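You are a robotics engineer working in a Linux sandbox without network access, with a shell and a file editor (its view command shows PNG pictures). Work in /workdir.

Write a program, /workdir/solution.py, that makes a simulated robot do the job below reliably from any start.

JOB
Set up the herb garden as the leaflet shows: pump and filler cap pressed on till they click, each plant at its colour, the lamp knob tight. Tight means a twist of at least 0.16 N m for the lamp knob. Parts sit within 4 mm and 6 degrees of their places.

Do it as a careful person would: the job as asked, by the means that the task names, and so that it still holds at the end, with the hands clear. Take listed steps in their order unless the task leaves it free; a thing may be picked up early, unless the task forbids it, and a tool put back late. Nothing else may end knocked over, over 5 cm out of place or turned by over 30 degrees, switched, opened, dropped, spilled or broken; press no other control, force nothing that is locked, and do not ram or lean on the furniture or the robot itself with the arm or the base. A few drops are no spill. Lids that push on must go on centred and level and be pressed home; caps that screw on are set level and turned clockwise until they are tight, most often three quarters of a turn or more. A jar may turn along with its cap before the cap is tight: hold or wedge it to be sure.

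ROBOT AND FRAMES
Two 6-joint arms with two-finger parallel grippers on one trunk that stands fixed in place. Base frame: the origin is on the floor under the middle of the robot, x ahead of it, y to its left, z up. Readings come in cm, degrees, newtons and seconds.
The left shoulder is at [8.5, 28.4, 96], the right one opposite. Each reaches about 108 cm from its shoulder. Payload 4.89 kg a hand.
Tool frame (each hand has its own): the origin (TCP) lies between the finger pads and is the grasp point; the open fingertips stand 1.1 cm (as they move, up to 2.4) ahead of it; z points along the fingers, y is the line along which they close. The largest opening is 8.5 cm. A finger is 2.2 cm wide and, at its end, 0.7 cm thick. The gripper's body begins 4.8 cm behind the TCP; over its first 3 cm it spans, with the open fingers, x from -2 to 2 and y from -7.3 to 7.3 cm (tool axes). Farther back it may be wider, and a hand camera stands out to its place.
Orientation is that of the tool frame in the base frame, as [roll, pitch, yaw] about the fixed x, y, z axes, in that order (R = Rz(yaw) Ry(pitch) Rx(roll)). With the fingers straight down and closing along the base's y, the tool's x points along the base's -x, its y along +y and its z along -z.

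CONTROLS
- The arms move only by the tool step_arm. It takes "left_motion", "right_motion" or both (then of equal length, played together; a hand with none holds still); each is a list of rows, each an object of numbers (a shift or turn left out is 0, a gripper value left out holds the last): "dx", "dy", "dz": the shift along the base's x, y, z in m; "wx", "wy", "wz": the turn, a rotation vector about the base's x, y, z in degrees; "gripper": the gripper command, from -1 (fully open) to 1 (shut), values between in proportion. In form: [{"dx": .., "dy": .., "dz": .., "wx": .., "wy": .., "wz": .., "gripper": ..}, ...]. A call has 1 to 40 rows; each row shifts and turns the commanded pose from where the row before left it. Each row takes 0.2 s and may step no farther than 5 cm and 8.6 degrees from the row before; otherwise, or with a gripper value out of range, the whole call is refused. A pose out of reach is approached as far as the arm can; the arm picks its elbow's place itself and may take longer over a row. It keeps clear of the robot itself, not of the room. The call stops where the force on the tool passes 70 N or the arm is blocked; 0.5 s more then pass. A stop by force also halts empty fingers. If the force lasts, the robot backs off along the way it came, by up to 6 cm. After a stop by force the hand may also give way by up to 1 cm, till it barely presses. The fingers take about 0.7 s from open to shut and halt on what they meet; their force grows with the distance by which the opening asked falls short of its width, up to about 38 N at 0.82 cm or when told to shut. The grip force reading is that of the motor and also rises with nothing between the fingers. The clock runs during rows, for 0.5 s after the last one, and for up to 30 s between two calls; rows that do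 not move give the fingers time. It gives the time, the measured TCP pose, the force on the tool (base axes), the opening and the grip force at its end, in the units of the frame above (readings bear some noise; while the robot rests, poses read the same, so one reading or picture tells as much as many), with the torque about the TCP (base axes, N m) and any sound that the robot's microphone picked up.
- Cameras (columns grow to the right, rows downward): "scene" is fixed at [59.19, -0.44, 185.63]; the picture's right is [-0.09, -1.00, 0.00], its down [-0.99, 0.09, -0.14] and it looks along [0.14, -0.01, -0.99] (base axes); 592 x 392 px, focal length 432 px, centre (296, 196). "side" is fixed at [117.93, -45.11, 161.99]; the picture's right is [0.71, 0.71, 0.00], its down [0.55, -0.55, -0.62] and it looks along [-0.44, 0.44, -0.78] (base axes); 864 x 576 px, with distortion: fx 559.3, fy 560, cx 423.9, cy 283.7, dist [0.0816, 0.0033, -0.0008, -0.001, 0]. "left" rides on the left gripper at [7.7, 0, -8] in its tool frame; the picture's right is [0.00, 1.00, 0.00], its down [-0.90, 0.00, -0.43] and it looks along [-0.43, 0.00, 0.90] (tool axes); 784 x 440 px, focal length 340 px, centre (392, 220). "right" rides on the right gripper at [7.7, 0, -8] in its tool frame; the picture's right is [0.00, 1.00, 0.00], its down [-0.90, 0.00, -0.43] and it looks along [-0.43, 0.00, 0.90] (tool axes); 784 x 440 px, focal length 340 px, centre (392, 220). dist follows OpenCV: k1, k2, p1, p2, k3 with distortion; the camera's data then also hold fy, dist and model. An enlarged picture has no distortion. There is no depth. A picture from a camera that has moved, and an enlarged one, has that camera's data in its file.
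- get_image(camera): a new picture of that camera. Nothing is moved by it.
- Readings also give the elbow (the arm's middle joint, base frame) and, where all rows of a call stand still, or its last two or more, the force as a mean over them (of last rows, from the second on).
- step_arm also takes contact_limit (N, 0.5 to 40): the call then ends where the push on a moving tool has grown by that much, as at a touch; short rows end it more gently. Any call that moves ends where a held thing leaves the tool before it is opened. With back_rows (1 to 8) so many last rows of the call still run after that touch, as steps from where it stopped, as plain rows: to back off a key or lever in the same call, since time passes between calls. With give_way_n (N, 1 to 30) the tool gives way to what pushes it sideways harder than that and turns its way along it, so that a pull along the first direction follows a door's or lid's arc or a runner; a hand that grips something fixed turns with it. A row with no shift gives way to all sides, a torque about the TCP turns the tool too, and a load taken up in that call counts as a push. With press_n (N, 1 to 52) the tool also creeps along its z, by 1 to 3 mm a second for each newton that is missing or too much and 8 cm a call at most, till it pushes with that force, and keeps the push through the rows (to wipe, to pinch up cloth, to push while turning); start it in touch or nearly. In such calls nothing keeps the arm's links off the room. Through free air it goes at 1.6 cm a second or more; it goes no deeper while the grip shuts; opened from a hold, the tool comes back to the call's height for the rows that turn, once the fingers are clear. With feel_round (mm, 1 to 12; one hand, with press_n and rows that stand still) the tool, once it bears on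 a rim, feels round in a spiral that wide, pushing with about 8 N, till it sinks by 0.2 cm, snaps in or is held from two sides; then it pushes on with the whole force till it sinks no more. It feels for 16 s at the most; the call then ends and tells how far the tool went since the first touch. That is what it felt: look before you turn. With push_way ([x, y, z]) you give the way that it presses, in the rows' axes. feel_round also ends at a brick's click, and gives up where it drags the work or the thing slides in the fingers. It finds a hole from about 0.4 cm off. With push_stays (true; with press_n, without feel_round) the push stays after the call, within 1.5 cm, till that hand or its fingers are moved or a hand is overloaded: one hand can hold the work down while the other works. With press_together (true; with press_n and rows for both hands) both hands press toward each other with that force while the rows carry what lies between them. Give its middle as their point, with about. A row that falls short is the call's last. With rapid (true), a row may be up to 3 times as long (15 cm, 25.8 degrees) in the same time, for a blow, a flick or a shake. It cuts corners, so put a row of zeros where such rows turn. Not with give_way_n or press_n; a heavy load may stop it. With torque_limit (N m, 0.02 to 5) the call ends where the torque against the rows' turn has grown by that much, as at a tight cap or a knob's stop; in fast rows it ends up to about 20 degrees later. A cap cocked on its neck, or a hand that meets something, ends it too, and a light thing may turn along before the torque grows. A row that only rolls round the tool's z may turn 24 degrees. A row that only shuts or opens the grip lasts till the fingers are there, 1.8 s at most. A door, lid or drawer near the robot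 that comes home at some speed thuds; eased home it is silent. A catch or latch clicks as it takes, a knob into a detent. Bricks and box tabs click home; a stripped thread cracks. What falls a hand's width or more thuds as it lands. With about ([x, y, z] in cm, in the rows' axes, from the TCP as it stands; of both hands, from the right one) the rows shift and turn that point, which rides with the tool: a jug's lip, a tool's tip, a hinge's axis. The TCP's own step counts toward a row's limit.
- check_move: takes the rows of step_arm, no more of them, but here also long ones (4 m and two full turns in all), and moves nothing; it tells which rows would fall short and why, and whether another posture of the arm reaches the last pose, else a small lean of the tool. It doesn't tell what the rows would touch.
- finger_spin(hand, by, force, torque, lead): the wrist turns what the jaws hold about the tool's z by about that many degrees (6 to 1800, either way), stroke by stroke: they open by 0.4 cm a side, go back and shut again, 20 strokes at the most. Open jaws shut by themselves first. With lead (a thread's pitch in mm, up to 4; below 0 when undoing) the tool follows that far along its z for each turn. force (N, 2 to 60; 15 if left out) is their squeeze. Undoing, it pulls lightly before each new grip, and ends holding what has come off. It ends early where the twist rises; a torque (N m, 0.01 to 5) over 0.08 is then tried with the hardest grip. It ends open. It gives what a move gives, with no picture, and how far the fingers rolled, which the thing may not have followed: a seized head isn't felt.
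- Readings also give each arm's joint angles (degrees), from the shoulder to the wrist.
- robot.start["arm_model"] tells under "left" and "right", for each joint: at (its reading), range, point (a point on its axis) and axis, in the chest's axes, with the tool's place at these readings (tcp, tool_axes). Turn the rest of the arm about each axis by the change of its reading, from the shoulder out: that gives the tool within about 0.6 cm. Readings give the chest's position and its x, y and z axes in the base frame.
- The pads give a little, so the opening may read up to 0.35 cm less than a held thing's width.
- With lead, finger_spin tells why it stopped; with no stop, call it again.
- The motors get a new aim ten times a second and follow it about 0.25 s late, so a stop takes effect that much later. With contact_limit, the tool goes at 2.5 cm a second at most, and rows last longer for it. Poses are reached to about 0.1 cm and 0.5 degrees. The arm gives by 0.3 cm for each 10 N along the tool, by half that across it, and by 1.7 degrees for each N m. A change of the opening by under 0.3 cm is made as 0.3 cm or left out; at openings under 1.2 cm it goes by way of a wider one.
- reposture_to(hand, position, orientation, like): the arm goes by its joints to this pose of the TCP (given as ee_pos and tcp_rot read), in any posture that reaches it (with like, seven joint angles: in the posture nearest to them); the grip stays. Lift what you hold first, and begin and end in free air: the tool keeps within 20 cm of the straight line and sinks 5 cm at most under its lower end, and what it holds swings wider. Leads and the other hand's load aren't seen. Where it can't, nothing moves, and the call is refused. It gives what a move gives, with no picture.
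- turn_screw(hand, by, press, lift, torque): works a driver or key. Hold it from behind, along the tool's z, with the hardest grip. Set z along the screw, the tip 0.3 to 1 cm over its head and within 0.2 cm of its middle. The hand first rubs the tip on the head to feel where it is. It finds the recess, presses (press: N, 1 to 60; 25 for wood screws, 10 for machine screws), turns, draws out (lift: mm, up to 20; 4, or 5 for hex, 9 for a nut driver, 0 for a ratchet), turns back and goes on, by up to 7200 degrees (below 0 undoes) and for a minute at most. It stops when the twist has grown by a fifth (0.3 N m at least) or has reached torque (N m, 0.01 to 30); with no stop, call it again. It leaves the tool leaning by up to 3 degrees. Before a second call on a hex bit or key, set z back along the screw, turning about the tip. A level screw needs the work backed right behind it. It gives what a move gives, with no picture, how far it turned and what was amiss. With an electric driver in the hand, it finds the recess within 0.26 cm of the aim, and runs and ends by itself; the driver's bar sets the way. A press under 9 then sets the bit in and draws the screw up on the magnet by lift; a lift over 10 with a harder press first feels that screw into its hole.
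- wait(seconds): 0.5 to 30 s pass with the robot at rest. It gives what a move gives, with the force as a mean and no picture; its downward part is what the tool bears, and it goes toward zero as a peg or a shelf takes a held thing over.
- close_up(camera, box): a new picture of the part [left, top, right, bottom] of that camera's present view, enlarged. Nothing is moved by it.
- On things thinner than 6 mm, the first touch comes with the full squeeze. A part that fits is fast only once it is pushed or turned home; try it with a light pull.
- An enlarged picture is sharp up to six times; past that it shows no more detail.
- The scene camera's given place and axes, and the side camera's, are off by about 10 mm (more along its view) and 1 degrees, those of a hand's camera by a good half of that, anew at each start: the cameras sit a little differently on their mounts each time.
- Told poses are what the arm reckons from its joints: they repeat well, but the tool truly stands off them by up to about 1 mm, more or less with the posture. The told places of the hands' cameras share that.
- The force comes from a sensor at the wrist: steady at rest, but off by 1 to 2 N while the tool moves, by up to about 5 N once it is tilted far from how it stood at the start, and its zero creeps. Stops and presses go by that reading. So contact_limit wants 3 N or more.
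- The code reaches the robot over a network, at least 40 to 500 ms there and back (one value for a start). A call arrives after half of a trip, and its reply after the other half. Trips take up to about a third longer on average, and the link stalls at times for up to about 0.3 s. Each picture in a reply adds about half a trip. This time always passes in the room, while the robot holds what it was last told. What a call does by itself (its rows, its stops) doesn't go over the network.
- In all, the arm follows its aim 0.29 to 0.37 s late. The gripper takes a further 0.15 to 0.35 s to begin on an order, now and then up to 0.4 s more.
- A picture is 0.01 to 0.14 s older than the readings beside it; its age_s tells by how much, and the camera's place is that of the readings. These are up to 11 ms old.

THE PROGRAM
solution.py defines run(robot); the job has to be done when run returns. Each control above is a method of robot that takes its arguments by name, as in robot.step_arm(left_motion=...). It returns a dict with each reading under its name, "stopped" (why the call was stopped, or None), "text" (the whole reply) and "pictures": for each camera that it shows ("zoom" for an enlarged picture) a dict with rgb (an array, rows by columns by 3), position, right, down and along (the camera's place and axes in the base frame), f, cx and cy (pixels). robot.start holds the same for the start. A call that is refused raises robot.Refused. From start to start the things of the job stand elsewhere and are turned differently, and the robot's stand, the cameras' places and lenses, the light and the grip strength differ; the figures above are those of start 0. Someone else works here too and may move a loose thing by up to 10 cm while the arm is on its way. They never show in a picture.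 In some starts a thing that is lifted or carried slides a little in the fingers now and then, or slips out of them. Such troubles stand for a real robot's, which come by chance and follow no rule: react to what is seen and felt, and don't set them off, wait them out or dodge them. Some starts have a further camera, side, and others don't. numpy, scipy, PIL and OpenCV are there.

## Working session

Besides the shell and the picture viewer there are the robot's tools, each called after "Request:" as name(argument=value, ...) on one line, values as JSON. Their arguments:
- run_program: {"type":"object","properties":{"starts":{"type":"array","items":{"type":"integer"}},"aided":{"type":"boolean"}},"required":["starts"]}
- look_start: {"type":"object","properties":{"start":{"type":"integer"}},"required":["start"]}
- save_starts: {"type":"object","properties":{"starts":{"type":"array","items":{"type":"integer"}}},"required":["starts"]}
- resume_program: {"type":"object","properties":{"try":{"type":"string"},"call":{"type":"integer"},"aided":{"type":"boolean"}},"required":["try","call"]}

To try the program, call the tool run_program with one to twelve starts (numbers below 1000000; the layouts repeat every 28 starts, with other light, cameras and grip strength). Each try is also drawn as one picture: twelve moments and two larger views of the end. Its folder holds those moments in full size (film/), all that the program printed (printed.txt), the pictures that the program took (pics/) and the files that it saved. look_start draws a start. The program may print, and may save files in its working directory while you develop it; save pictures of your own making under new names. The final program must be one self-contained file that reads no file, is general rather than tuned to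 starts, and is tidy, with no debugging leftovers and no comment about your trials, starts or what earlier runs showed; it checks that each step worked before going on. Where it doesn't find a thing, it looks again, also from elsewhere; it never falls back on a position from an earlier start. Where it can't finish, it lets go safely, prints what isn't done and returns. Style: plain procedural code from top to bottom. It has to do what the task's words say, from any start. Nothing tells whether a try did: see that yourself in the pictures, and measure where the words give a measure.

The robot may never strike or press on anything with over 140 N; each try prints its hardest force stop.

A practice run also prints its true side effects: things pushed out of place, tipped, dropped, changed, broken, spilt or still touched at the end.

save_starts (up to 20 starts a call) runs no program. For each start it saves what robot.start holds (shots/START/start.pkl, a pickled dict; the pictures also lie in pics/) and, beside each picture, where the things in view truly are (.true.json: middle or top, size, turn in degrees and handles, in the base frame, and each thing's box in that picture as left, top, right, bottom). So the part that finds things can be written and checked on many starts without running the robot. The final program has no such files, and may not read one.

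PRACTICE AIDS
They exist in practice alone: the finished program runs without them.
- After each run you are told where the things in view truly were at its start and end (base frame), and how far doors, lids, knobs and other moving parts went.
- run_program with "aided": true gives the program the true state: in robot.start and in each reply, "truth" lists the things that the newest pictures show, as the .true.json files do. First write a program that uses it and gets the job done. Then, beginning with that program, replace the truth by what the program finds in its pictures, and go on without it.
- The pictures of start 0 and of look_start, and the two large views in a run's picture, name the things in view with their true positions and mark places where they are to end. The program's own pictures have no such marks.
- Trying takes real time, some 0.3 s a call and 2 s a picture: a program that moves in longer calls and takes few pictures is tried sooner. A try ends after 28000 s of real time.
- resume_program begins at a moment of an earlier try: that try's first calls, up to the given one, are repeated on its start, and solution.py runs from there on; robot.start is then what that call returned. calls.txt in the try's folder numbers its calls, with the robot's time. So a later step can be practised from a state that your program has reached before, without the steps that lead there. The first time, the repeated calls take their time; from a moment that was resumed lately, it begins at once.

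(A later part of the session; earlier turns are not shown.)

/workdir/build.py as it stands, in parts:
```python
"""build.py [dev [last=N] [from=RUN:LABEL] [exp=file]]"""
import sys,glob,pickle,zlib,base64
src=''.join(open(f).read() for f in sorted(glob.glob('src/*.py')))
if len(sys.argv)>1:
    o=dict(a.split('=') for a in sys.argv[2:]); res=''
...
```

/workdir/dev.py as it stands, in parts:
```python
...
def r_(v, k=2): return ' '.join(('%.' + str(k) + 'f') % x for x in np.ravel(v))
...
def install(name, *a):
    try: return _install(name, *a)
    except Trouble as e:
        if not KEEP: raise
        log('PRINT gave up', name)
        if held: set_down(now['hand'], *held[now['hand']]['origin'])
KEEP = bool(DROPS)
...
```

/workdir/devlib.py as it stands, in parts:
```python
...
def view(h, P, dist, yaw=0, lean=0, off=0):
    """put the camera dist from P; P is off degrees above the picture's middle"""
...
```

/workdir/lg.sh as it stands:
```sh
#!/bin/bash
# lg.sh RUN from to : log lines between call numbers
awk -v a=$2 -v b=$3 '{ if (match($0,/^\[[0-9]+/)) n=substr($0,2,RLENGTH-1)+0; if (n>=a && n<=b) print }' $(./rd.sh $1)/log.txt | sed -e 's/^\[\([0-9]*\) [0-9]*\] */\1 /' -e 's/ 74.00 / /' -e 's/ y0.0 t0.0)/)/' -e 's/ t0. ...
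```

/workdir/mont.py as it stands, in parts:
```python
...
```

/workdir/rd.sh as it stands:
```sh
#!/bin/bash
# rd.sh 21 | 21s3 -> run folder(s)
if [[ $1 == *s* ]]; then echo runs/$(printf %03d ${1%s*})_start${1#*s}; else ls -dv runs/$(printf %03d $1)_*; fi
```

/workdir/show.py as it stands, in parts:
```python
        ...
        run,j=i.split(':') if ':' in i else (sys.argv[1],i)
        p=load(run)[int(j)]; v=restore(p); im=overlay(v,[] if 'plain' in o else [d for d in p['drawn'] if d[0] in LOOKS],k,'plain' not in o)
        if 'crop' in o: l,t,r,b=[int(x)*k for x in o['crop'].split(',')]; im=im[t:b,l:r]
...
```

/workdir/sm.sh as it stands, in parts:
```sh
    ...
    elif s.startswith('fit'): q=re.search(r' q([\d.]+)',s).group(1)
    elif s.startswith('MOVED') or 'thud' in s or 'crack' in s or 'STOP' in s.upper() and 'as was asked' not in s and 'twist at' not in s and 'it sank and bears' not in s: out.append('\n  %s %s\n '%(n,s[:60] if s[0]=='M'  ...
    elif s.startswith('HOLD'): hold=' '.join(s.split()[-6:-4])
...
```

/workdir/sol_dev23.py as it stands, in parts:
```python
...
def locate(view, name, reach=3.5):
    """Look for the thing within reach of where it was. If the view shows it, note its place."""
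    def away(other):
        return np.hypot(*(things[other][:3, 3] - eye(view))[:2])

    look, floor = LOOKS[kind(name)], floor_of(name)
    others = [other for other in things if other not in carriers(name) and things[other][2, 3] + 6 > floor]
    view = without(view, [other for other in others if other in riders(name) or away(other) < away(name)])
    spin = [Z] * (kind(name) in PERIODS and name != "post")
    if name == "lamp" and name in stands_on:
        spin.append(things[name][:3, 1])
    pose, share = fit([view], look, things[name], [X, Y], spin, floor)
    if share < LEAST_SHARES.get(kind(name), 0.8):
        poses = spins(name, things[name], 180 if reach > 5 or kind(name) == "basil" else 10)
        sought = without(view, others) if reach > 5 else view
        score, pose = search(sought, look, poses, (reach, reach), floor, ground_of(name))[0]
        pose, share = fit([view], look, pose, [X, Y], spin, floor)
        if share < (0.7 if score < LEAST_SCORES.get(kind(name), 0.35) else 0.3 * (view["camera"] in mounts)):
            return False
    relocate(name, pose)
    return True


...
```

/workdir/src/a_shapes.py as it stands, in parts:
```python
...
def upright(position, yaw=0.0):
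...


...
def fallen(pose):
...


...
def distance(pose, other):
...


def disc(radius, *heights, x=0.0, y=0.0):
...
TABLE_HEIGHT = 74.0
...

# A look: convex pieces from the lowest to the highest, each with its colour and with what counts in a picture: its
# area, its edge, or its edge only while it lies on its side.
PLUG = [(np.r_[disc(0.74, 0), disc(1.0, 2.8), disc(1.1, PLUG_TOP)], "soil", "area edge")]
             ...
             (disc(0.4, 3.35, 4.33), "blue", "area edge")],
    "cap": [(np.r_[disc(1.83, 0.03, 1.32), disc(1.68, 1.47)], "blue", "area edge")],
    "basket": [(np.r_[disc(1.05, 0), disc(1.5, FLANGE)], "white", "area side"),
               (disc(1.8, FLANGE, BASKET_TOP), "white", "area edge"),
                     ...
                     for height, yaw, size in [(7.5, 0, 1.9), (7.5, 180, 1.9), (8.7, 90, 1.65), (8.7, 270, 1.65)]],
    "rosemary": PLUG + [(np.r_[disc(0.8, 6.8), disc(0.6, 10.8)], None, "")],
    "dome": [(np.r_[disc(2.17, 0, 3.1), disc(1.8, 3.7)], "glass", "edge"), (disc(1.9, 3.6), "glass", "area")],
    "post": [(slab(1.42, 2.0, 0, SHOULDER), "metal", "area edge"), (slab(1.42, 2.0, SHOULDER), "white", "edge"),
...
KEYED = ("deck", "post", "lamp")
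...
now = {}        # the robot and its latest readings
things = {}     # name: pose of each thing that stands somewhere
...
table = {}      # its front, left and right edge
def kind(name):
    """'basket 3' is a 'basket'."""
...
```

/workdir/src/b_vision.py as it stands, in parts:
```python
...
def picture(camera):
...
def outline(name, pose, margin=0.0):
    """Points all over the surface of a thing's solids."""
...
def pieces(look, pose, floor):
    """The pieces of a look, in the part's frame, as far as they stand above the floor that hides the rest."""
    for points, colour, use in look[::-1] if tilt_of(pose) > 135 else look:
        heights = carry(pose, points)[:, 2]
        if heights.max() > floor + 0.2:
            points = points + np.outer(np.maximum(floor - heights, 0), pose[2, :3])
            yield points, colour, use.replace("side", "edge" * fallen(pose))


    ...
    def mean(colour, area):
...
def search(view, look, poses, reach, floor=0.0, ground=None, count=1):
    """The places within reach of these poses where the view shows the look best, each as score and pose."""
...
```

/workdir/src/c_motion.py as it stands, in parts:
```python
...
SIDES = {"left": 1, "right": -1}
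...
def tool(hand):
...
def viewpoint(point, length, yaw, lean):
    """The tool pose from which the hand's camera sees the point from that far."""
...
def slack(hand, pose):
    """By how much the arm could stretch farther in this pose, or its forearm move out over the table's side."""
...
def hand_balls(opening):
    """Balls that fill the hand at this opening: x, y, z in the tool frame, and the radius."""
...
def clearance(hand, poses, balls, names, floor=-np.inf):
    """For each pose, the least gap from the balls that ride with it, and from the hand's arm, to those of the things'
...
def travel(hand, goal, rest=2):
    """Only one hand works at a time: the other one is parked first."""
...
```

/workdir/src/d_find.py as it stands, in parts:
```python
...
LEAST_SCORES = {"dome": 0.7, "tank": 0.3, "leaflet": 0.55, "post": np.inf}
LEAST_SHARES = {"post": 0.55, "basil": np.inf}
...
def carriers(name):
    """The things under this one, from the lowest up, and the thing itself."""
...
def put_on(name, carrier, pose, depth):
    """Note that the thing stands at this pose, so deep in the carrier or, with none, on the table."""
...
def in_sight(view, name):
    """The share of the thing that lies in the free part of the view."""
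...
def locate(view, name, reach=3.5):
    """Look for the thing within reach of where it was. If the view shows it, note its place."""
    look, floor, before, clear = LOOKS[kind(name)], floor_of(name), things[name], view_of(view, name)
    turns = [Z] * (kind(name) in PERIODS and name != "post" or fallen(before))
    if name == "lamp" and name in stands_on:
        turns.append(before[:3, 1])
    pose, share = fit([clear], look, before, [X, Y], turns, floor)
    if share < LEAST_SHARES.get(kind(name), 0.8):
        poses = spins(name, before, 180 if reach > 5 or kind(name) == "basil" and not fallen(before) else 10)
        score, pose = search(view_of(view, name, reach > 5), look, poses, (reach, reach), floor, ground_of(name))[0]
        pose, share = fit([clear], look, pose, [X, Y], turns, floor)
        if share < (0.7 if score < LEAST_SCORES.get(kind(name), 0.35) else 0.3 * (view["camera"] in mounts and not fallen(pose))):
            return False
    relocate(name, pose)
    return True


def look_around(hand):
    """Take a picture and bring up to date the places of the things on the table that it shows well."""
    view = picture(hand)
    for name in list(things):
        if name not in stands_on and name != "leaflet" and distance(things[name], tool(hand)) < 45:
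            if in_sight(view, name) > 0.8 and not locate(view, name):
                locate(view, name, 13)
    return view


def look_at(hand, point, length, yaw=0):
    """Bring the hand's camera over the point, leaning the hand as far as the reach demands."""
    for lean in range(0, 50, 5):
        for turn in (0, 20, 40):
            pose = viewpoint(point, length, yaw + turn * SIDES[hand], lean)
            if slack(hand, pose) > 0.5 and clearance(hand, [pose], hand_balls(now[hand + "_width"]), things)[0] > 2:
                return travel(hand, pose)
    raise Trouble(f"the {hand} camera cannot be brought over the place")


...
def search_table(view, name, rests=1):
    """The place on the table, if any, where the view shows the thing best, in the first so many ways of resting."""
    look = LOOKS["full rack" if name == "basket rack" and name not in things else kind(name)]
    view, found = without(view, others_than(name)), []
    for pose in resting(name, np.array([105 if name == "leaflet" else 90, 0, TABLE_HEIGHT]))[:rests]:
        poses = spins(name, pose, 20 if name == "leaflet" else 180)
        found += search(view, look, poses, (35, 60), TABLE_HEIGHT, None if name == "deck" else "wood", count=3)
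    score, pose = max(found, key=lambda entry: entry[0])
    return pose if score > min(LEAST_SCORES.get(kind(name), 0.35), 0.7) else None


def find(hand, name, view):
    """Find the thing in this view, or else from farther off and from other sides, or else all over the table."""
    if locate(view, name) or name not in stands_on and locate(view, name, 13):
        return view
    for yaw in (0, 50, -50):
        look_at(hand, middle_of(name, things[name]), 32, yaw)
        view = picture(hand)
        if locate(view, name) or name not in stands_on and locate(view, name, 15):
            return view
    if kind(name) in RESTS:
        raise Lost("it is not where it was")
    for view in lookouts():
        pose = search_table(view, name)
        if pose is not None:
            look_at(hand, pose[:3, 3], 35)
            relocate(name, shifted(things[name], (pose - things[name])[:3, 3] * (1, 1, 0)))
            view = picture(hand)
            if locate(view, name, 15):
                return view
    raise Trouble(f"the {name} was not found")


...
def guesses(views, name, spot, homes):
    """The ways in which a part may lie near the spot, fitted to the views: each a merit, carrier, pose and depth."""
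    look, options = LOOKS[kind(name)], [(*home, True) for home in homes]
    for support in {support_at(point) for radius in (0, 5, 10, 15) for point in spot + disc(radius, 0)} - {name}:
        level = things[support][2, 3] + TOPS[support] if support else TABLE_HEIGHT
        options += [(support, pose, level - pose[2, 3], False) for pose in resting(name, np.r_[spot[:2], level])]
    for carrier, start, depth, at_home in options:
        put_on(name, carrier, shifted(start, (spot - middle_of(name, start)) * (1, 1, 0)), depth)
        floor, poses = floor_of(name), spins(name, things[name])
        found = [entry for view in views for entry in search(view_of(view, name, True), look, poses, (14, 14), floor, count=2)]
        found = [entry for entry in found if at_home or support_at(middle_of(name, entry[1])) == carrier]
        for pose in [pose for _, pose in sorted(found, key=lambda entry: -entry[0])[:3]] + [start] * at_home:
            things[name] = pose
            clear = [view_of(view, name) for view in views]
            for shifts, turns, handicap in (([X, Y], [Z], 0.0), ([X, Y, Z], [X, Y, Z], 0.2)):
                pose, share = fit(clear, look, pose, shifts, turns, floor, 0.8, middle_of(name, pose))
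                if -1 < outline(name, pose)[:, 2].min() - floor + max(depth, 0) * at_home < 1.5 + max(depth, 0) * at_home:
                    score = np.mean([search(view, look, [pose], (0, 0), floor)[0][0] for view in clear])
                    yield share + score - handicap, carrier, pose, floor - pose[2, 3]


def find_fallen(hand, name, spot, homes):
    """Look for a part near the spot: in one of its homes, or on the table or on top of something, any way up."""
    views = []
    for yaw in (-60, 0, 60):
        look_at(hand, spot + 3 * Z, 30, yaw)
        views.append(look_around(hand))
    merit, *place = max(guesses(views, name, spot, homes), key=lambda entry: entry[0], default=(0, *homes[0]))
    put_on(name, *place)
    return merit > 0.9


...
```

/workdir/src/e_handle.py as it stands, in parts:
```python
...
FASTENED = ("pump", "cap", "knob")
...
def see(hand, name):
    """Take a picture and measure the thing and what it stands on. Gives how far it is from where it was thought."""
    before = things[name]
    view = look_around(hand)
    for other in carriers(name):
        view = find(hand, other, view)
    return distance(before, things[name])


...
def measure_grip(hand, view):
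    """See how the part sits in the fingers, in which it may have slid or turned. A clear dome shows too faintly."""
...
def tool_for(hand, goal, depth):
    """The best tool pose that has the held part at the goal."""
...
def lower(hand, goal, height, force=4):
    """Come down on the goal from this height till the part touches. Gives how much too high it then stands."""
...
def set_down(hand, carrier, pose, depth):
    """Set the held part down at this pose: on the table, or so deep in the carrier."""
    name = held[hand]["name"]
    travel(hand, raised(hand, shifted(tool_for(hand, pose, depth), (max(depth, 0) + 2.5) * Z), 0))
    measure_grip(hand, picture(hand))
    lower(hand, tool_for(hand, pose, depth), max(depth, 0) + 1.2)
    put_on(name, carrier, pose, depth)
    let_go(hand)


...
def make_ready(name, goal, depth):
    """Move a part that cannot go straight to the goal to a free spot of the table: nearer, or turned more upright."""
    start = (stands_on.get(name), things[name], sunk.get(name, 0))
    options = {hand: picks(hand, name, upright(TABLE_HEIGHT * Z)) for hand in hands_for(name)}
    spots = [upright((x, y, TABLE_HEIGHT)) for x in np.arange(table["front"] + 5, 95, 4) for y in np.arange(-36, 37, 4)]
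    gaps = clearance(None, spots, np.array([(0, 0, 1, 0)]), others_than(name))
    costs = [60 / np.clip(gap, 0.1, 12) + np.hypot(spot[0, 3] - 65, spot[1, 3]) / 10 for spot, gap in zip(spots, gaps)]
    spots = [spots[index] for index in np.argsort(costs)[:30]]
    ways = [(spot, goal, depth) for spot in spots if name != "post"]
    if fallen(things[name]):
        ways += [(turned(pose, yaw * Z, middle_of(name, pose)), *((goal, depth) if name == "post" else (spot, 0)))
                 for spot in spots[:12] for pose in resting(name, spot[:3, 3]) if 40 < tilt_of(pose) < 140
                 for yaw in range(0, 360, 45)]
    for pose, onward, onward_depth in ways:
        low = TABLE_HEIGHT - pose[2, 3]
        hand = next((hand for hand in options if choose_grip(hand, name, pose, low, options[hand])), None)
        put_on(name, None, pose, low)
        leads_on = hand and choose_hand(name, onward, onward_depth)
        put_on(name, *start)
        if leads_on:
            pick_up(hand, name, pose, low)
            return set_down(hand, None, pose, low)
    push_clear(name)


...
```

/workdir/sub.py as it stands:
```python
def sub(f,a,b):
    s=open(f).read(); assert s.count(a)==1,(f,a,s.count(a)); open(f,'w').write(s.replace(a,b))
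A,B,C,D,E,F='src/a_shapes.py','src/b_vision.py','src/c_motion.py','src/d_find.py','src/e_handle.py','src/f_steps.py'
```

View /workdir/v/a.png

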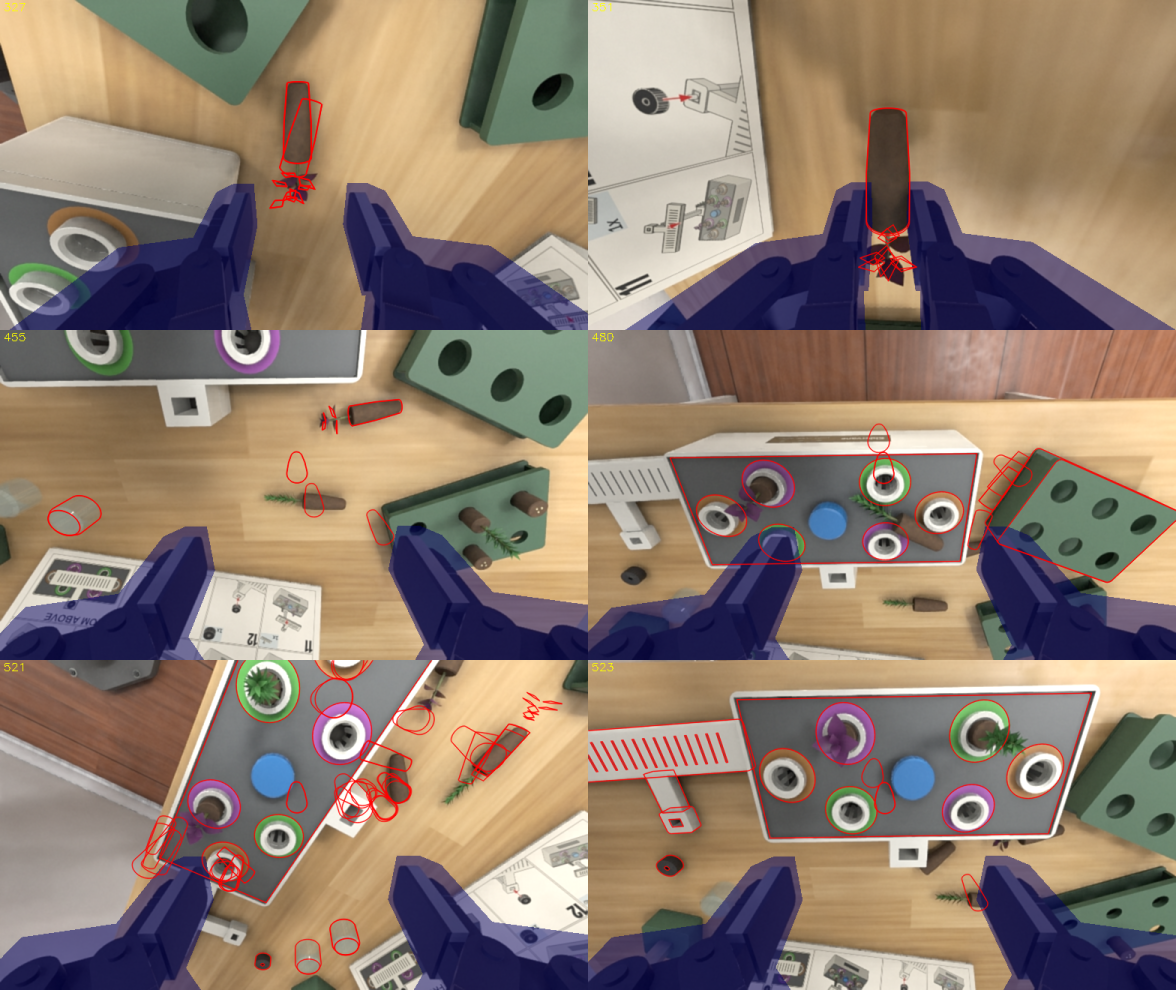

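```bash
cd /workdir && python3 - <<'EOF'
from sub import *
sub(A,'"white", "area side"),','"white", "area/area edge"),')
sub(A,'''# A look: convex pieces from the lowest to the highest, each with its colour and with what counts in a picture: its
# area, its edge, or its edge only while it lies on its side.''','''# A look: convex pieces from the lowest to the highest, each with its colour and with what counts in a picture, its
# area or its edge. After a slash comes what counts once the part has fallen over.''')
sub(B,'use.replace("side", "edge" * fallen(pose))','use.split("/")[-fallen(pose)]')
sub(A,'''PLUG + [(np.r_[disc(0.8, 6.8), disc(0.6, 10.8)], None, "")]''','''PLUG + [(np.r_[disc(0.8, 6.8), disc(0.6, 10.8)], "green", "/area")]''')
sub(A,'''    "dome": [(np.r_[disc(2.17, 0, 3.1), disc(1.8, 3.7)], "glass", "edge"), (disc(1.9, 3.6), "glass", "area")],''',
'''    "dome": [(np.r_[disc(2.17, 0, 3.1), disc(1.8, 3.7)], "glass", "edge/area edge"), (disc(1.9, 3.6), "glass", "area/")],''')
sub(A,'''    "cap": [(np.r_''','''    "cap": [(disc(1.5, 0), "blue", "/edge"), (np.r_''')
sub(D,'''    if share < LEAST_SHARES.get(kind(name), 0.8):''','''    if share < (0.6 if fallen(before) else LEAST_SHARES.get(kind(name), 0.8)):''')
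sub(D,'''        if share < (0.7 if score < LEAST_SCORES.get(kind(name), 0.35) else 0.3 * (view["camera"] in mounts and not fallen(pose))):''',
'''        if share < (0.7 if score < LEAST_SCORES.get(kind(name), 0.35) else 0.3 * (view["camera"] in mounts)):''')
sub(D,'''        if name not in stands_on and name != "leaflet" and distance(things[name], tool(hand)) < 45:
            if in_sight(view, name) > 0.8 and not locate(view, name):''','''        if name not in stands_on and name != "leaflet" and not fallen(things[name]):
            if distance(things[name], tool(hand)) < 45 and in_sight(view, name) > 0.8 and not locate(view, name):''')
sub(D,'''    if locate(view, name) or name not in stands_on and locate(view, name, 13):
        return view
    for yaw in (0, 50, -50):''','''    loose = name not in stands_on and not fallen(things[name])
    if locate(view, name) or loose and locate(view, name, 13):
        return view
    for yaw in (0, 50, -50):''')
sub(D,'''        if locate(view, name) or name not in stands_on and locate(view, name, 15):''','''        if locate(view, name) or loose and locate(view, name, 15):''')
sub(D,'''                    score = np.mean([search(view, look, [pose], (0, 0), floor)[0][0] for view in clear])
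                    yield share + score - handicap,''','''                    scores = sorted(search(view, look, [pose], (0, 0), floor)[0][0] for view in clear)
                    yield share + np.mean(scores[1:]) - handicap,''')
sub(D,'for yaw in (-60, 0, 60):','for yaw in (-95, 0, 95):')
sub(D,'''    score, pose = max(found, key=lambda entry: entry[0])
''','''    found = [(score, pose) for score, pose in found if pose[0, 3] > table["front"] - 3]
    score, pose = max(found, key=lambda entry: entry[0], default=(0, None))
''')
sub(D,'''    put_on(name, *place)
    return merit > 0.9''','''    put_on(name, *place)
    return merit > 0.95''')
sub(E,'''    measure_grip(hand, picture(hand))
    lower(hand, tool_for(hand, pose, depth), max(depth, 0) + 1.2)''','''    if not fallen(pose):
        measure_grip(hand, picture(hand))
    lower(hand, tool_for(hand, pose, depth), max(depth, 0) + 1.2)''')
sub(E,'''    spots = [upright((x, y, TABLE_HEIGHT)) for x in np.arange(table["front"] + 5, 95, 4) for y in np.arange(-36, 37, 4)]
''','''    spots = [upright((x, y, TABLE_HEIGHT)) for x, y in np.random.uniform((table["front"] + 6, -40), (95, 40), (250, 2))]
''')
s=open(D).read()
a=s.index('                if -1 < outline'); b=s.index('                    scores = sorted')
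s=s[:a]+'''                if -1 < outline(name, pose)[:, 2].min() - floor + max(depth, 0) < 1.5 + max(depth, 0):
'''+s[b:]
open(D,'w').write(s)
EOF
python3 build.py dev from=23s6:7 drop=dome_1:.4,dome_2:.75,post:.5,lamp:.5,knob:.6
```

```text
resume runs/023_start6 call 270
```

Request:
resume_program(try="023_start6", call=270, aided=true)

```text
start 6: the program ran to its end; ended at 2504 s after 483 calls; force stops 0; side effects: none; picture: runs/028_start6/film.png
truly, at the start (base frame, cm): garden tank middle [90.3, 2.0, 78.1], turned -91.0 degrees; planting deck middle [71.4, 5.5, 75.1], turned -95.0 degrees; grow basket middle [66.1, 40.5, 76.9], turned -83.0 degrees; purple basil seedling middle [93.9, 41.8, 78.8], turned -114.0 degrees; grow basket middle [66.9, 34.4, 76.9], turned -83.0 degrees; purple basil seedling middle [83.1, 33.1, 78.8], turned -64.0 degrees; grow basket middle [67.7, 28.2, 76.9], turned -83.0 degrees; rosemary seedling middle [88.8, 30.5, 79.9], turned -14.0 degrees; grow basket middle [72.3, 41.3, 76.9], turned -83.0 degrees; rosemary seedling middle [85.7, 38.7, 79.9], turned 36.0 degrees; grow basket middle [73.0, 35.1, 76.9], turned -83.0 degrees; seed plug middle [88.2, 44.3, 77.2], turned 86.0 degrees; grow basket middle [73.8, 29.0, 76.9], turned -83.0 degrees; seed plug middle [91.3, 36.1, 77.2], turned 136.0 degrees; clear dome middle [94.3, -17.8, 75.8], turned -75.0 degrees; clear dome middle [91.3, -30.2, 75.8], turned -66.0 degrees
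truly, at the end (base frame, cm): garden tank middle [75.6, -2.7, 78.1], turned -90.0 degrees; planting deck middle [73.9, -2.8, 82.5], turned -90.0 degrees; grow basket middle [70.4, 3.1, 80.5], turned -90.0 degrees; purple basil seedling middle [77.5, 3.0, 82.8], turned -180.0 degrees; grow basket middle [70.4, -8.5, 80.5], turned -50.0 degrees; purple basil seedling middle [70.4, -8.6, 82.8], turned -47.0 degrees; grow basket middle [73.9, -14.2, 80.5], turned -135.0 degrees; rosemary seedling middle [77.6, -8.6, 83.9], turned -20.0 degrees; grow basket middle [74.0, 8.7, 80.5], turned 0.0 degrees; rosemary seedling middle [70.3, 3.1, 83.9], turned 30.0 degrees; grow basket middle [77.6, 3.1, 80.5], turned -45.0 degrees; seed plug middle [74.0, -14.2, 81.2], turned 79.0 degrees; grow basket middle [77.5, -8.6, 80.5], turned -31.0 degrees; seed plug middle [74.0, 8.8, 81.2], turned 130.0 degrees; clear dome middle [73.9, -14.1, 83.8], turned 59.0 degrees; clear dome middle [78.5, -2.6, 84.0], turned -52.0 degrees
dome 1: dropped for practice
dome 1: the right hand has no room or reach to grip the dome 1
dome 2: dropped for practice
dome 2: it is not where it was
dome 2: the left camera cannot be brought over the place
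dome 2: there is no room to grip the dome 2
dome 2: there is no room to grip the dome 2
dome 2: there is no room to grip the dome 2
dome 2: there is no room to grip the dome 2
dome 2: there is no room to grip the dome 2
post: dropped for practice
post: the right camera cannot be brought over the place
post: it is not where it was
post: the right camera cannot be brought over the place
post: it is not where it was
post: the right camera cannot be brought over the place
post: it is not where it was
post: the right camera cannot be brought over the place
lamp: it is not where it was
lamp: the lamp was not found again
lamp: it is not where it was
lamp: the lamp was not found again
lamp: it is not where it was
lamp: the lamp was not found again
lamp: it is not where it was
lamp: the lamp was not found again
knob: there is no free way for the right arm
knob: there is no free way for the right arm
knob: there is no free way for the right arm
knob: there is no free way for the right arm
knob: dropped for practice
knob: it is not where it was
knob: there is no room to grip the knob
knob: there is no room to grip the knob
```

```bash
cd /workdir && ./sm.sh 28
```

```text
== runs/028_start6

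  278 DROP dome 1 row 4 of 13 
  279 . 6 r 83.42 -16.05 88.98 y-0.3... 6 r 83.42 -16.05 88.98 y-0.3 l0.6 F -0.7 -0.7 -0.5 M 0.10 -0.08 -0.02 w 5.04  heard: thud
  
  279 PRINT dome 1: dropped for practice 
  284 TRUTH clear dome [92.8, -3.5, 76.1] 40.0 tilt 91 
  288 GUESS 19s 1.70 None 92.6 -3.3 75.9 t90 | 1.70 None 92.6 -3.3 76.0 t90 | 1.70 None 92.6 -3.3 76.0 t90 
  291 PRINT dome 1: the right hand has no room or reach to grip the dome 1 
  307 TRUTH clear dome [95.0, 9.5, 76.1] -179.0 tilt 91 dome1@318 h-0.20,-0.06 q.98 o0.0; 
  325 DROP dome 2 row 15 of 23 
  326 PRINT dome 2: dropped for practice 
  335 GUESS 15s 1.05 deck 78.5 -2.5 84.0 t4 | 1.04 deck 78.5 -2.5 83.8 t0 | 1.03 deck 78.5 -2.5 83.8 t0 
  340 MOVED dome 2 78.6 -2.6 -> 80.6 -2.9
  
  348 PRINT dome 2: it is not where it was 
  355 GUESS 12s 0.81 deck 79.0 7.9 84.2 t90 | 0.69 deck 79.0 7.9 83.4 t89 | 0.66 deck 78.0 8.0 84.2 t90 
  363 GUESS 13s 0.83 tank 82.4 -2.5 76.5 t90 | 0.73 tank 82.5 -2.5 75.5 t90 | 0.73 deck 71.1 9.5 83.8 t0 
  381 PRINT dome 2: the left camera cannot be brought over the place 
  382 PRINT dome 2: there is no room to grip the dome 2 
  386 PRINT gave up dome 2 
  398 DROP post row 6 of 16 
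  399 PRINT post: dropped for practice 
  402 PRINT post: the right camera cannot be brought over the place 
  414 PRINT post: it is not where it was 
  415 PRINT post: the right camera cannot be brought over the place 
  427 PRINT post: it is not where it was 
  428 PRINT post: the right camera cannot be brought over the place 
  440 PRINT post: it is not where it was 
  441 PRINT post: the right camera cannot be brought over the place 
  441 PRINT gave up post 
  450 PRINT lamp: it is not where it was 
  457 GUESS 28s 0.33 post 71.8 -39.1 92.2 t0 | 0.27 post 70.1 -47.1 92.2 t0 | 0.27 post 70.1 -47.1 92.2 t0 
  465 GUESS 12s 0.28 post 72.9 -42.4 92.2 t0 | 0.27 post 72.1 -49.1 92.2 t0 | 0.21 post 74.1 -50.5 92.2 t0 
  475 GUESS 27s 0.28 post 67.9 -37.8 92.2 t0 | 0.15 post 67.9 -38.3 92.4 t7 | 0.14 post 71.6 -47.3 92.2 t0 
  491 GUESS 29s 0.26 post 67.9 -38.0 92.2 t0 | 0.23 post 71.3 -47.4 92.2 t0 | 0.22 post 69.2 -48.4 92.2 t0 
  499 GUESS 32s 0.33 post 71.2 -40.9 92.2 t0 | 0.29 post 67.9 -37.9 92.2 t0 | 0.25 post 71.6 -47.6 92.2 t0 
  503 PRINT lamp: the lamp was not found again 
  513 PRINT lamp: it is not where it was 
  520 GUESS 22s 0.28 post 70.8 -46.2 92.2 t0 | 0.23 post 74.4 -46.4 92.2 t0 | 0.18 post 74.5 -56.6 92.2 t0 
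  528 GUESS 18s 0.32 post 68.5 -40.0 92.2 t0 | 0.30 post 72.8 -42.4 92.2 t0 | 0.12 post 73.0 -42.3 92.1 t1 
  538 GUESS 27s 0.31 post 67.9 -37.9 92.2 t0 | 0.24 post 71.4 -41.4 92.2 t0 | 0.20 post 71.6 -47.3 92.2 t0 
  554 GUESS 24s 0.32 post 71.2 -41.1 92.2 t0 | 0.31 post 67.9 -37.9 92.2 t0 | 0.16 post 71.5 -47.3 92.2 t0 
  562 GUESS 23s 0.30 post 71.1 -41.1 92.2 t0 | 0.29 post 67.5 -38.2 92.2 t0 | 0.20 post 71.6 -47.3 92.2 t0 
  566 PRINT lamp: the lamp was not found again 
  576 PRINT lamp: it is not where it was 
  583 GUESS 17s 0.31 post 70.7 -46.6 92.2 t0 | 0.22 post 75.0 -49.4 92.2 t0 | 0.16 post 74.2 -56.9 92.2 t0 
  591 GUESS 14s 0.32 post 68.4 -39.8 92.2 t0 | 0.27 post 72.8 -42.3 92.2 t0 | 0.13 post 72.8 -48.9 92.2 t0 
  601 GUESS 22s 0.31 post 71.2 -41.1 92.2 t0 | 0.30 post 67.9 -38.0 92.2 t0 | 0.26 post 71.4 -47.8 92.2 t0 
  617 GUESS 26s 0.30 post 67.6 -45.8 92.2 t0 | 0.27 post 68.0 -37.9 92.2 t0 | 0.19 post 72.2 -47.5 92.2 t0 
  625 GUESS 21s 0.29 post 67.8 -37.9 92.2 t0 | 0.29 post 71.2 -41.0 92.2 t0 | 0.26 post 70.5 -48.7 92.2 t0 
  629 PRINT lamp: the lamp was not found again 
  639 PRINT lamp: it is not where it was 
  646 GUESS 13s 0.64 None 66.5 -25.0 74.8 t0 | 0.44 None 66.5 -25.0 74.8 t2 | 0.30 post 70.4 -44.9 92.2 t0 
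  654 GUESS 13s 0.33 post 68.5 -39.7 92.2 t0 | 0.15 post 72.5 -48.7 92.2 t0 | 0.15 post 72.5 -48.7 92.2 t0 
  664 GUESS 24s 0.33 post 67.7 -38.1 92.2 t0 | 0.25 post 71.0 -47.8 92.2 t0 | 0.24 post 71.5 -41.3 92.2 t0 
  680 GUESS 21s 0.29 post 71.3 -41.0 92.2 t0 | 0.26 post 67.9 -37.9 92.2 t0 | 0.18 post 71.9 -47.4 92.2 t0 
  688 GUESS 24s 0.29 post 67.9 -37.9 92.2 t0 | 0.22 post 69.6 -47.8 92.2 t0 | 0.18 post 71.6 -47.3 92.2 t0 
  692 PRINT lamp: the lamp was not found again 
  692 PRINT gave up lamp 
  695 PRINT knob: there is no free way for the right arm 
  717 DROP knob row 3 of 9 
  718 . 5 r 85.78 -38.05 82.31 y-45.... 5 r 85.78 -38.05 82.31 y-45.1 l0.3 F -0.2 -0.4 0.5 M 0.08 -0.01 0.00 w 3.76  heard: thud
  
  718 PRINT knob: dropped for practice 
  727 GUESS 8s 1.71 None 85.7 -38.0 74.7 t0 | 1.70 None 85.6 -38.0 74.7 t0 | 1.70 None 85.6 -38.0 74.7 t0 
  742 PRINT knob: it is not where it was 
  743 . 1 r 84.00 -5.72 107.41 y-50.... 1 r 84.00 -5.72 107.41 y-50.0 l15.1 F 0.3 -1.5 0.5 M 0.26 0.04 0.01 w 4.12  heard: thud
  
  751 GUESS 12s 1.07 tank 81.7 1.1 75.7 t90 | 1.03 tank 81.7 1.1 75.7 t83 | 1.00 tank 81.7 1.1 75.6 t93 
  751 PRINT knob: there is no room to grip the knob 
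  752 PRINT gave up knob 
  ===== end call 753 t 2503.8 real 1649
```

```bash
cd /workdir && python3 show.py 28s6 331 333 335 340 344 401 413 cols=3 scale=.66 plain=1 2>&1 | tail -1; ./lg.sh 28s6 336 346 110 | grep "dome\|^3.. \. " | head -24
```

```text
KeyError: 401
336 . 1 r 75.62 3.06 97.26 y94.9 l0.4 F 0.0 -1.0 -0.4 M 0.13 0.00 -0.01 w 5.48  
337 . 22 r 77.74 -2.48 94.06 y-35.9 l3.6 F -0.1 -0.7 -0.5 M 0.09 -0.01 -0.01 w 5.48  
338 fit dome  (78.60 -2.57 82.15 y9.3 t3.7) q0.73 d 0.04 -0.02 0.00
338 SEARCH dome reach 3.5 s0.55 (80.44 -1.93 82.15 y9.3 t3.7)
338 fit dome  (80.05 -2.00 82.15 y9.3 t3.7) q0.25 d -0.39 -0.07 0.00
339 . 10 r 74.98 -2.59 106.04 y-0.2 l0.2 F 0.2 -0.8 -0.6 M 0.12 0.03 -0.01 w 5.48  
340 fit dome  (78.56 -2.53 82.15 y9.3 t3.7) q0.63 d -0.01 0.03 0.00
340 fit dome s0.78 (80.61 -2.88 82.15 y9.3 t3.7) q0.33 d -0.58 -0.33 0.00
340 MOVED dome 2 78.6 -2.6 -> 80.6 -2.9
341 . 7 r 79.82 -2.83 94.09 y9.5 l3.3 F -0.4 -0.9 -0.2 M 0.13 -0.07 0.00 w 5.48  
342 fit dome  (80.24 -3.01 82.15 y9.3 t3.7) q0.14 d -0.39 -0.11 0.00
342 SEARCH dome reach 3.5 s0.63 (80.75 -2.89 82.15 y9.3 t3.7)
342 fit dome  (80.24 -2.46 82.15 y9.3 t3.7) q0.23 d -0.51 0.43 0.00
343 . 7 r 76.96 -2.91 106.15 y0.1 l0.4 F -0.2 -1.1 -1.0 M 0.15 -0.03 -0.02 w 5.48  
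344 fit dome  (80.76 -2.93 82.15 y9.3 t3.7) q0.33 d 0.14 -0.04 0.00
344 SEARCH dome reach 3.5 s0.58 (81.38 -2.64 82.15 y9.3 t3.7)
344 fit dome  (80.76 -2.36 82.15 y9.3 t3.7) q0.23 d -0.62 0.29 0.00
345 . 11 r 78.35 -5.56 105.98 y49.9 l0.1 F 0.0 -0.3 -0.3 M 0.05 -0.01 0.00 w 5.48  
346 fit dome  (80.18 -2.58 82.15 y9.3 t3.7) q0.17 d -0.45 0.31 0.00
346 SEARCH dome reach 3.5 s0.50 (78.75 -2.39 82.15 y9.3 t3.7)
346 fit dome  (78.59 -2.47 82.15 y9.3 t3.7) q0.47 d -0.17 -0.07 0.00
```

View /workdir/v/a.png

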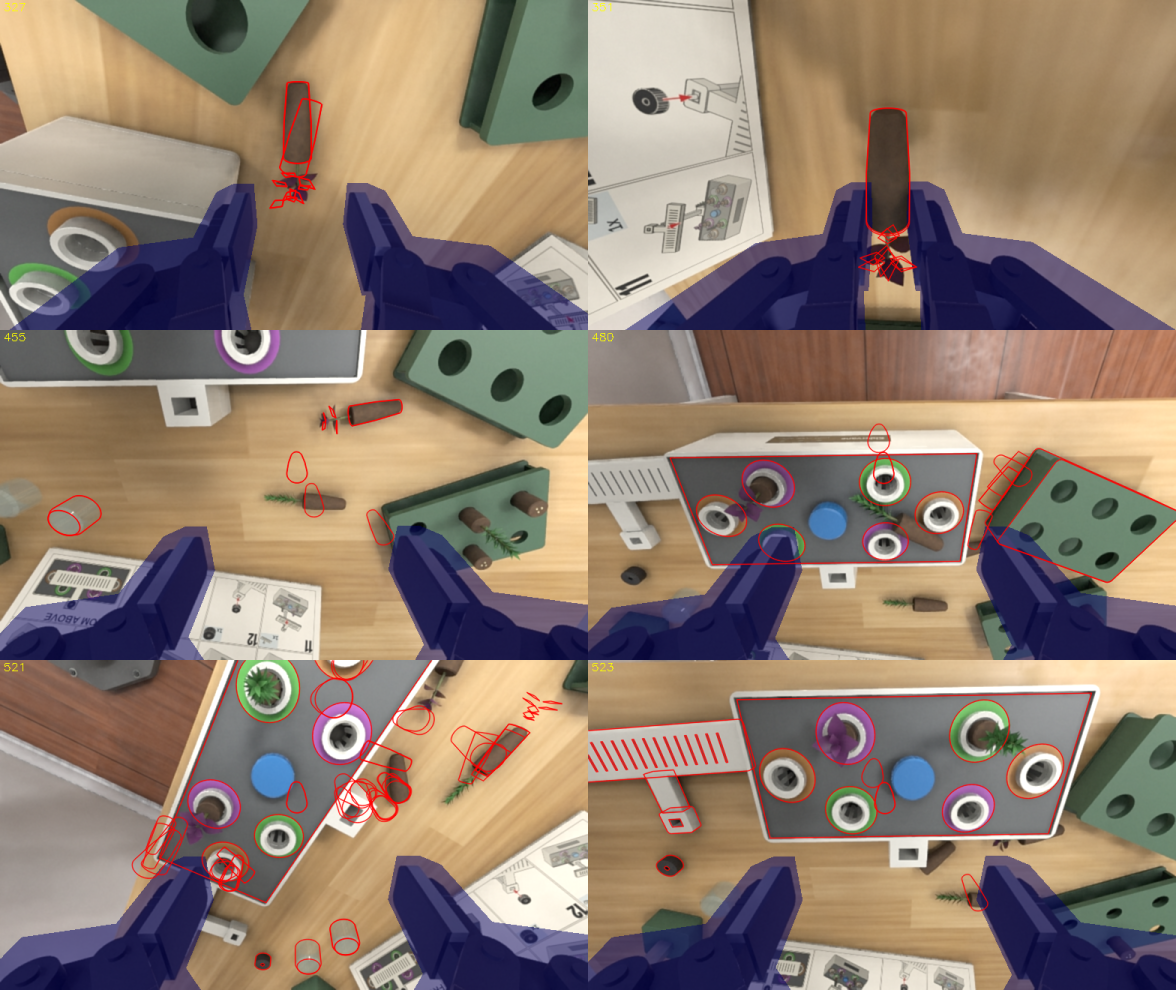

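```bash
cd /workdir && sed -i 's/p=load(run)\[int(j)\];/p=load(run)[min(load(run),key=lambda k:abs(k-int(j)))];/' show.py && python3 show.py 28s6 333 338 340 404 408 412 cols=3 scale=.6 plain=1; ./lg.sh 28s6 394 403 130 | grep "^[0-9]* \. " 
```

```text
395 . 3 r 100.05 -31.28 94.65 y26.4 l24.9 F -0.6 -1.8 -0.4 M 0.21 -0.12 0.04 w 4.4  
396 . 19 r 101.90 -30.44 90.10 y26.4 l24.9 F -0.8 -1.5 -0.2 M 0.16 -0.13 0.03 w 4.4 {'contact_limit': 7} 
397 . 1 r 101.90 -30.44 90.10 y26.4 l24.9 F -0.8 -1.5 0.0 M 0.15 -0.12 0.04 w 2.0  
398 . 6 r 101.90 -30.44 94.36 y26.4 l24.9 F -0.7 -1.5 -1.4 M 0.17 -0.14 0.00 w 2.0  
399 . 8 r 89.25 -12.72 98.55 y9.8 l24.9 F 0.0 -2.1 -0.8 M 0.25 -0.06 0.09 w 2.88  
400 . 1 r 89.25 -12.74 98.53 y9.8 l25.0 F 0.0 -2.0 -0.4 M 0.23 -0.04 0.08 w 4.4  
401 . 8 r 85.89 -13.24 105.76 y9.8 l25.0 F -0.2 -1.6 -0.8 M 0.18 -0.08 0.05 w 4.4  
402 . 1 r 85.89 -13.24 105.76 y9.8 l25.0 F -0.4 -1.6 -0.9 M 0.18 -0.11 0.04 w 8.48  
403 . 3 r 85.92 -13.28 108.76 y9.8 l25.0 F 0.1 -1.7 -1.1 M 0.20 -0.05 0.05 w 8.48  
```

View /workdir/v/a.png

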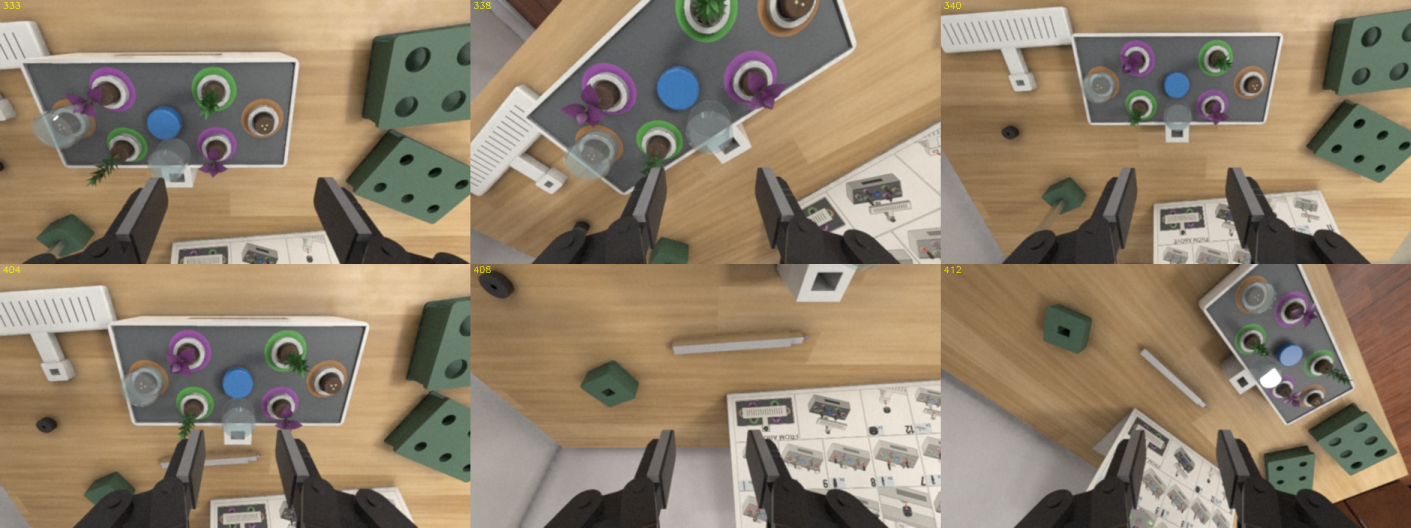

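```bash
cd /workdir && python3 - <<'EOF'
from sub import *
sub(D,'''    """Bring the hand's camera over the point, leaning the hand as far as the reach demands."""
    for lean in range(0, 50, 5):
        for turn in (0, 20, 40):
            pose = viewpoint(point, length, yaw + turn * SIDES[hand], lean)
            if slack(hand, pose) > 0.5 and clearance(hand, [pose], hand_balls(now[hand + "_width"]), things)[0] > 2:
                return travel(hand, pose)
''','''    """Bring the hand's camera over the point: leaned, turned less or farther off where reach and room demand it."""
    for more, share, lean, turn in itertools.product((0, 8, 16), (1, 0.6, 0.3), range(0, 50, 5), (0, 20, 40)):
        pose = viewpoint(point, length + more, share * yaw + turn * SIDES[hand], lean)
        if slack(hand, pose) > 0.5 and clearance(hand, [pose], hand_balls(now[hand + "_width"]), things)[0] > 2:
            return travel(hand, pose)
''')
sub(E,'''    for other in carriers(name):
        view = find(hand, other, view)
''','''    for other in carriers(name) if now.pop("just found", None) != name else []:
        view = find(hand, other, view)
''')
sub(D,'''    put_on(name, *place)
    return merit > 0.95''','''    put_on(name, *place)
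    now["just found"] = name if merit > 0.95 else None
    return merit > 0.95''')
sub('dev.py',"if not KEEP: raise","if not KEEP or name in KEYED or name in FASTENED: raise")
s=open('sm.sh').read()
s=s.replace("'thud' in s or ","").replace("s[:170]","s[:85]")
open('sm.sh','w').write(s)
EOF
python3 build.py dev from=23s6:7 drop=dome_2:.75,post:.5,lamp:.2,knob:.6
```

```text
resume runs/023_start6 call 270
```

Request:
resume_program(try="023_start6", call=270, aided=true)

```text
start 6: the program ran to its end; ended at 2040 s after 354 calls; force stops 0; side effects: herb knob on the floor; picture: runs/029_start6/film.png
truly, at the start (base frame, cm): garden tank middle [90.3, 2.0, 78.1], turned -91.0 degrees; planting deck middle [71.4, 5.5, 75.1], turned -95.0 degrees; grow basket middle [66.1, 40.5, 76.9], turned -83.0 degrees; purple basil seedling middle [93.9, 41.8, 78.8], turned -114.0 degrees; grow basket middle [66.9, 34.4, 76.9], turned -83.0 degrees; purple basil seedling middle [83.1, 33.1, 78.8], turned -64.0 degrees; grow basket middle [67.7, 28.2, 76.9], turned -83.0 degrees; rosemary seedling middle [88.8, 30.5, 79.9], turned -14.0 degrees; grow basket middle [72.3, 41.3, 76.9], turned -83.0 degrees; rosemary seedling middle [85.7, 38.7, 79.9], turned 36.0 degrees; grow basket middle [73.0, 35.1, 76.9], turned -83.0 degrees; seed plug middle [88.2, 44.3, 77.2], turned 86.0 degrees; grow basket middle [73.8, 29.0, 76.9], turned -83.0 degrees; seed plug middle [91.3, 36.1, 77.2], turned 136.0 degrees; clear dome middle [94.3, -17.8, 75.8], turned -75.0 degrees; clear dome middle [91.3, -30.2, 75.8], turned -66.0 degrees
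truly, at the end (base frame, cm): garden tank middle [75.6, -2.7, 78.1], turned -90.0 degrees; planting deck middle [73.9, -2.8, 82.5], turned -90.0 degrees; grow basket middle [70.4, 3.1, 80.5], turned -90.0 degrees; purple basil seedling middle [77.5, 3.0, 82.8], turned -180.0 degrees; grow basket middle [70.4, -8.5, 80.5], turned -50.0 degrees; purple basil seedling middle [70.4, -8.6, 82.8], turned -47.0 degrees; grow basket middle [73.9, -14.2, 80.5], turned -135.0 degrees; rosemary seedling middle [77.6, -8.6, 83.9], turned -20.0 degrees; grow basket middle [74.0, 8.7, 80.5], turned 0.0 degrees; rosemary seedling middle [70.3, 3.1, 83.9], turned 30.0 degrees; grow basket middle [77.6, 3.1, 80.5], turned -45.0 degrees; seed plug middle [74.0, -14.2, 81.2], turned 79.0 degrees; grow basket middle [77.5, -8.6, 80.5], turned -31.0 degrees; seed plug middle [74.0, 8.8, 81.2], turned 130.0 degrees; clear dome middle [74.0, -14.2, 83.8], turned -75.0 degrees; clear dome middle [77.8, -5.1, 84.1], turned -95.0 degrees
dome 2: dropped for practice
dome 2: the dome 2 was not found again
dome 2: it is not where it was
dome 2: the dome 2 was not found again
dome 2: it is not where it was
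dome 2: the dome 2 was not found again
dome 2: it is not where it was
dome 2: the dome 2 was not found again
post: dropped for practice
post: it was pushed into the open
lamp: dropped for practice
knob: dropped for practice
knob: there is no free way for the right arm
knob: there is no room to grip the knob
knob: there is no room to grip the knob
knob: there is no room to grip the knob
knob: there is no room to grip the knob
knob: there is no room to grip the knob
knob: there is no room to grip the knob
**k); after(r, *a, **k); return r
  File "solution.py", line 1311, in install
    raise Trouble(f"the {name} could not be put in its place")
<run_path>.Trouble: the knob could not be put in its place
```

```bash
cd /workdir && ./sm.sh 29
```

```text
== runs/029_start6
. 
  291 DROP dome 2 row 15 of 23 
  292 PRINT dome 2: dropped for practice 
  297 TRUTH clear dome [77.8, -5.1, 84.1] -95.0 tilt 91 
  301 GUESS 14s 0.81 deck 78.1 -5.0 83.8 t0 | 0.80 deck 78.1 -5.0 83.8 t0 | 0.75 deck 78.3  
  309 GUESS 12s 0.76 tank 82.1 -2.5 76.5 t90 | 0.74 deck 79.2 9.8 84.2 t90 | 0.74 deck 70.7 
  318 GUESS 16s 0.71 deck 71.0 -6.4 83.8 t0 | 0.67 deck 71.0 -6.3 83.8 t0 | 0.66 tank 82.2  
  334 PRINT dome 2: the dome 2 was not found again 
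  344 PRINT dome 2: it is not where it was 
  351 GUESS 21s 0.89 deck 77.4 9.6 84.2 t90 | 0.70 deck 69.8 6.6 84.2 t90 | 0.69 deck 77.5  
  359 GUESS 15s 0.86 tank 82.1 -2.5 76.5 t90 | 0.75 tank 82.1 -2.5 75.9 t91 | 0.75 deck 79. 
  368 GUESS 18s 0.80 deck 71.6 -6.2 83.8 t0 | 0.74 deck 72.3 -6.6 84.7 t17 | 0.73 deck 71.2 
  384 PRINT dome 2: the dome 2 was not found again 
  394 PRINT dome 2: it is not where it was 
  401 GUESS 20s 0.73 deck 77.0 -12.1 84.2 t90 | 0.71 deck 75.4 6.8 84.2 t90 | 0.67 deck 75. 
  409 GUESS 15s 0.75 tank 82.1 -2.5 76.5 t90 | 0.72 deck 69.7 9.6 84.2 t90 | 0.69 deck 71.1 
  418 GUESS 19s 0.66 deck 71.1 -6.5 83.8 t0 | 0.66 deck 78.2 -15.1 83.8 t0 | 0.65 tank 82.1 
  434 PRINT dome 2: the dome 2 was not found again 
  444 PRINT dome 2: it is not where it was 
  451 GUESS 16s 0.84 deck 75.6 6.8 84.2 t90 | 0.80 deck 78.3 -4.9 83.8 t0 | 0.78 deck 77.8  
  459 GUESS 12s 0.79 tank 82.1 -2.5 76.5 t90 | 0.71 deck 71.1 9.7 83.8 t0 | 0.69 deck 71.0  
  468 GUESS 15s 0.72 deck 71.0 -6.3 83.8 t0 | 0.68 deck 71.2 -6.5 83.8 t0 | 0.66 deck 79.5  
  484 PRINT dome 2: the dome 2 was not found again 
  484 PRINT gave up dome 2 
  495 DROP post row 6 of 16 
  496 PRINT post: dropped for practice 
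  505 GUESS 30s 0.94 tank 94.3 -18.6 91.4 t0 | 0.69 tank 94.2 -18.5 90.9 t1 | 0.65 tank 95. 
  513 GUESS 15s 0.72 None 119.9 -7.0 75.0 t90 | 0.69 block 94.7 -19.2 88.2 t1 | 0.67 block  
  533 GUESS 20s 0.85 None 111.5 -7.5 75.0 t90 | 0.83 None 112.3 -7.1 74.7 t90 | 0.80 None 1 
  541 GUESS 17s 1.57 None 93.0 -33.3 74.7 t90 | 1.56 None 93.0 -33.4 74.7 t90 | 1.42 None 9 
  546 PRINT post: it was pushed into the open 
  553 GUESS 47s 1.60 None 88.2 -19.9 74.7 t90 | 1.60 None 88.2 -19.9 74.7 t90 | 1.44 None 8 . 
  579 DROP lamp row 3 of 21 
  580 PRINT lamp: dropped for practice 
  589 GUESS 43s 1.77 None 71.1 -31.9 74.8 t0 | 1.77 None 71.1 -31.9 74.8 t0 | 1.77 None 71. . 
  612 DROP knob row 9 of 18 
  613 PRINT knob: dropped for practice 
  618 PRINT knob: there is no free way for the right arm 
  619 PRINT knob: there is no room to grip the knob 
  !!     raise Trouble(f"the {name} could not be put in its place") 
  !! <run_path>.Trouble: the knob could not be put in its place 
  ===== end call 624 t 2039.9 real 979
```

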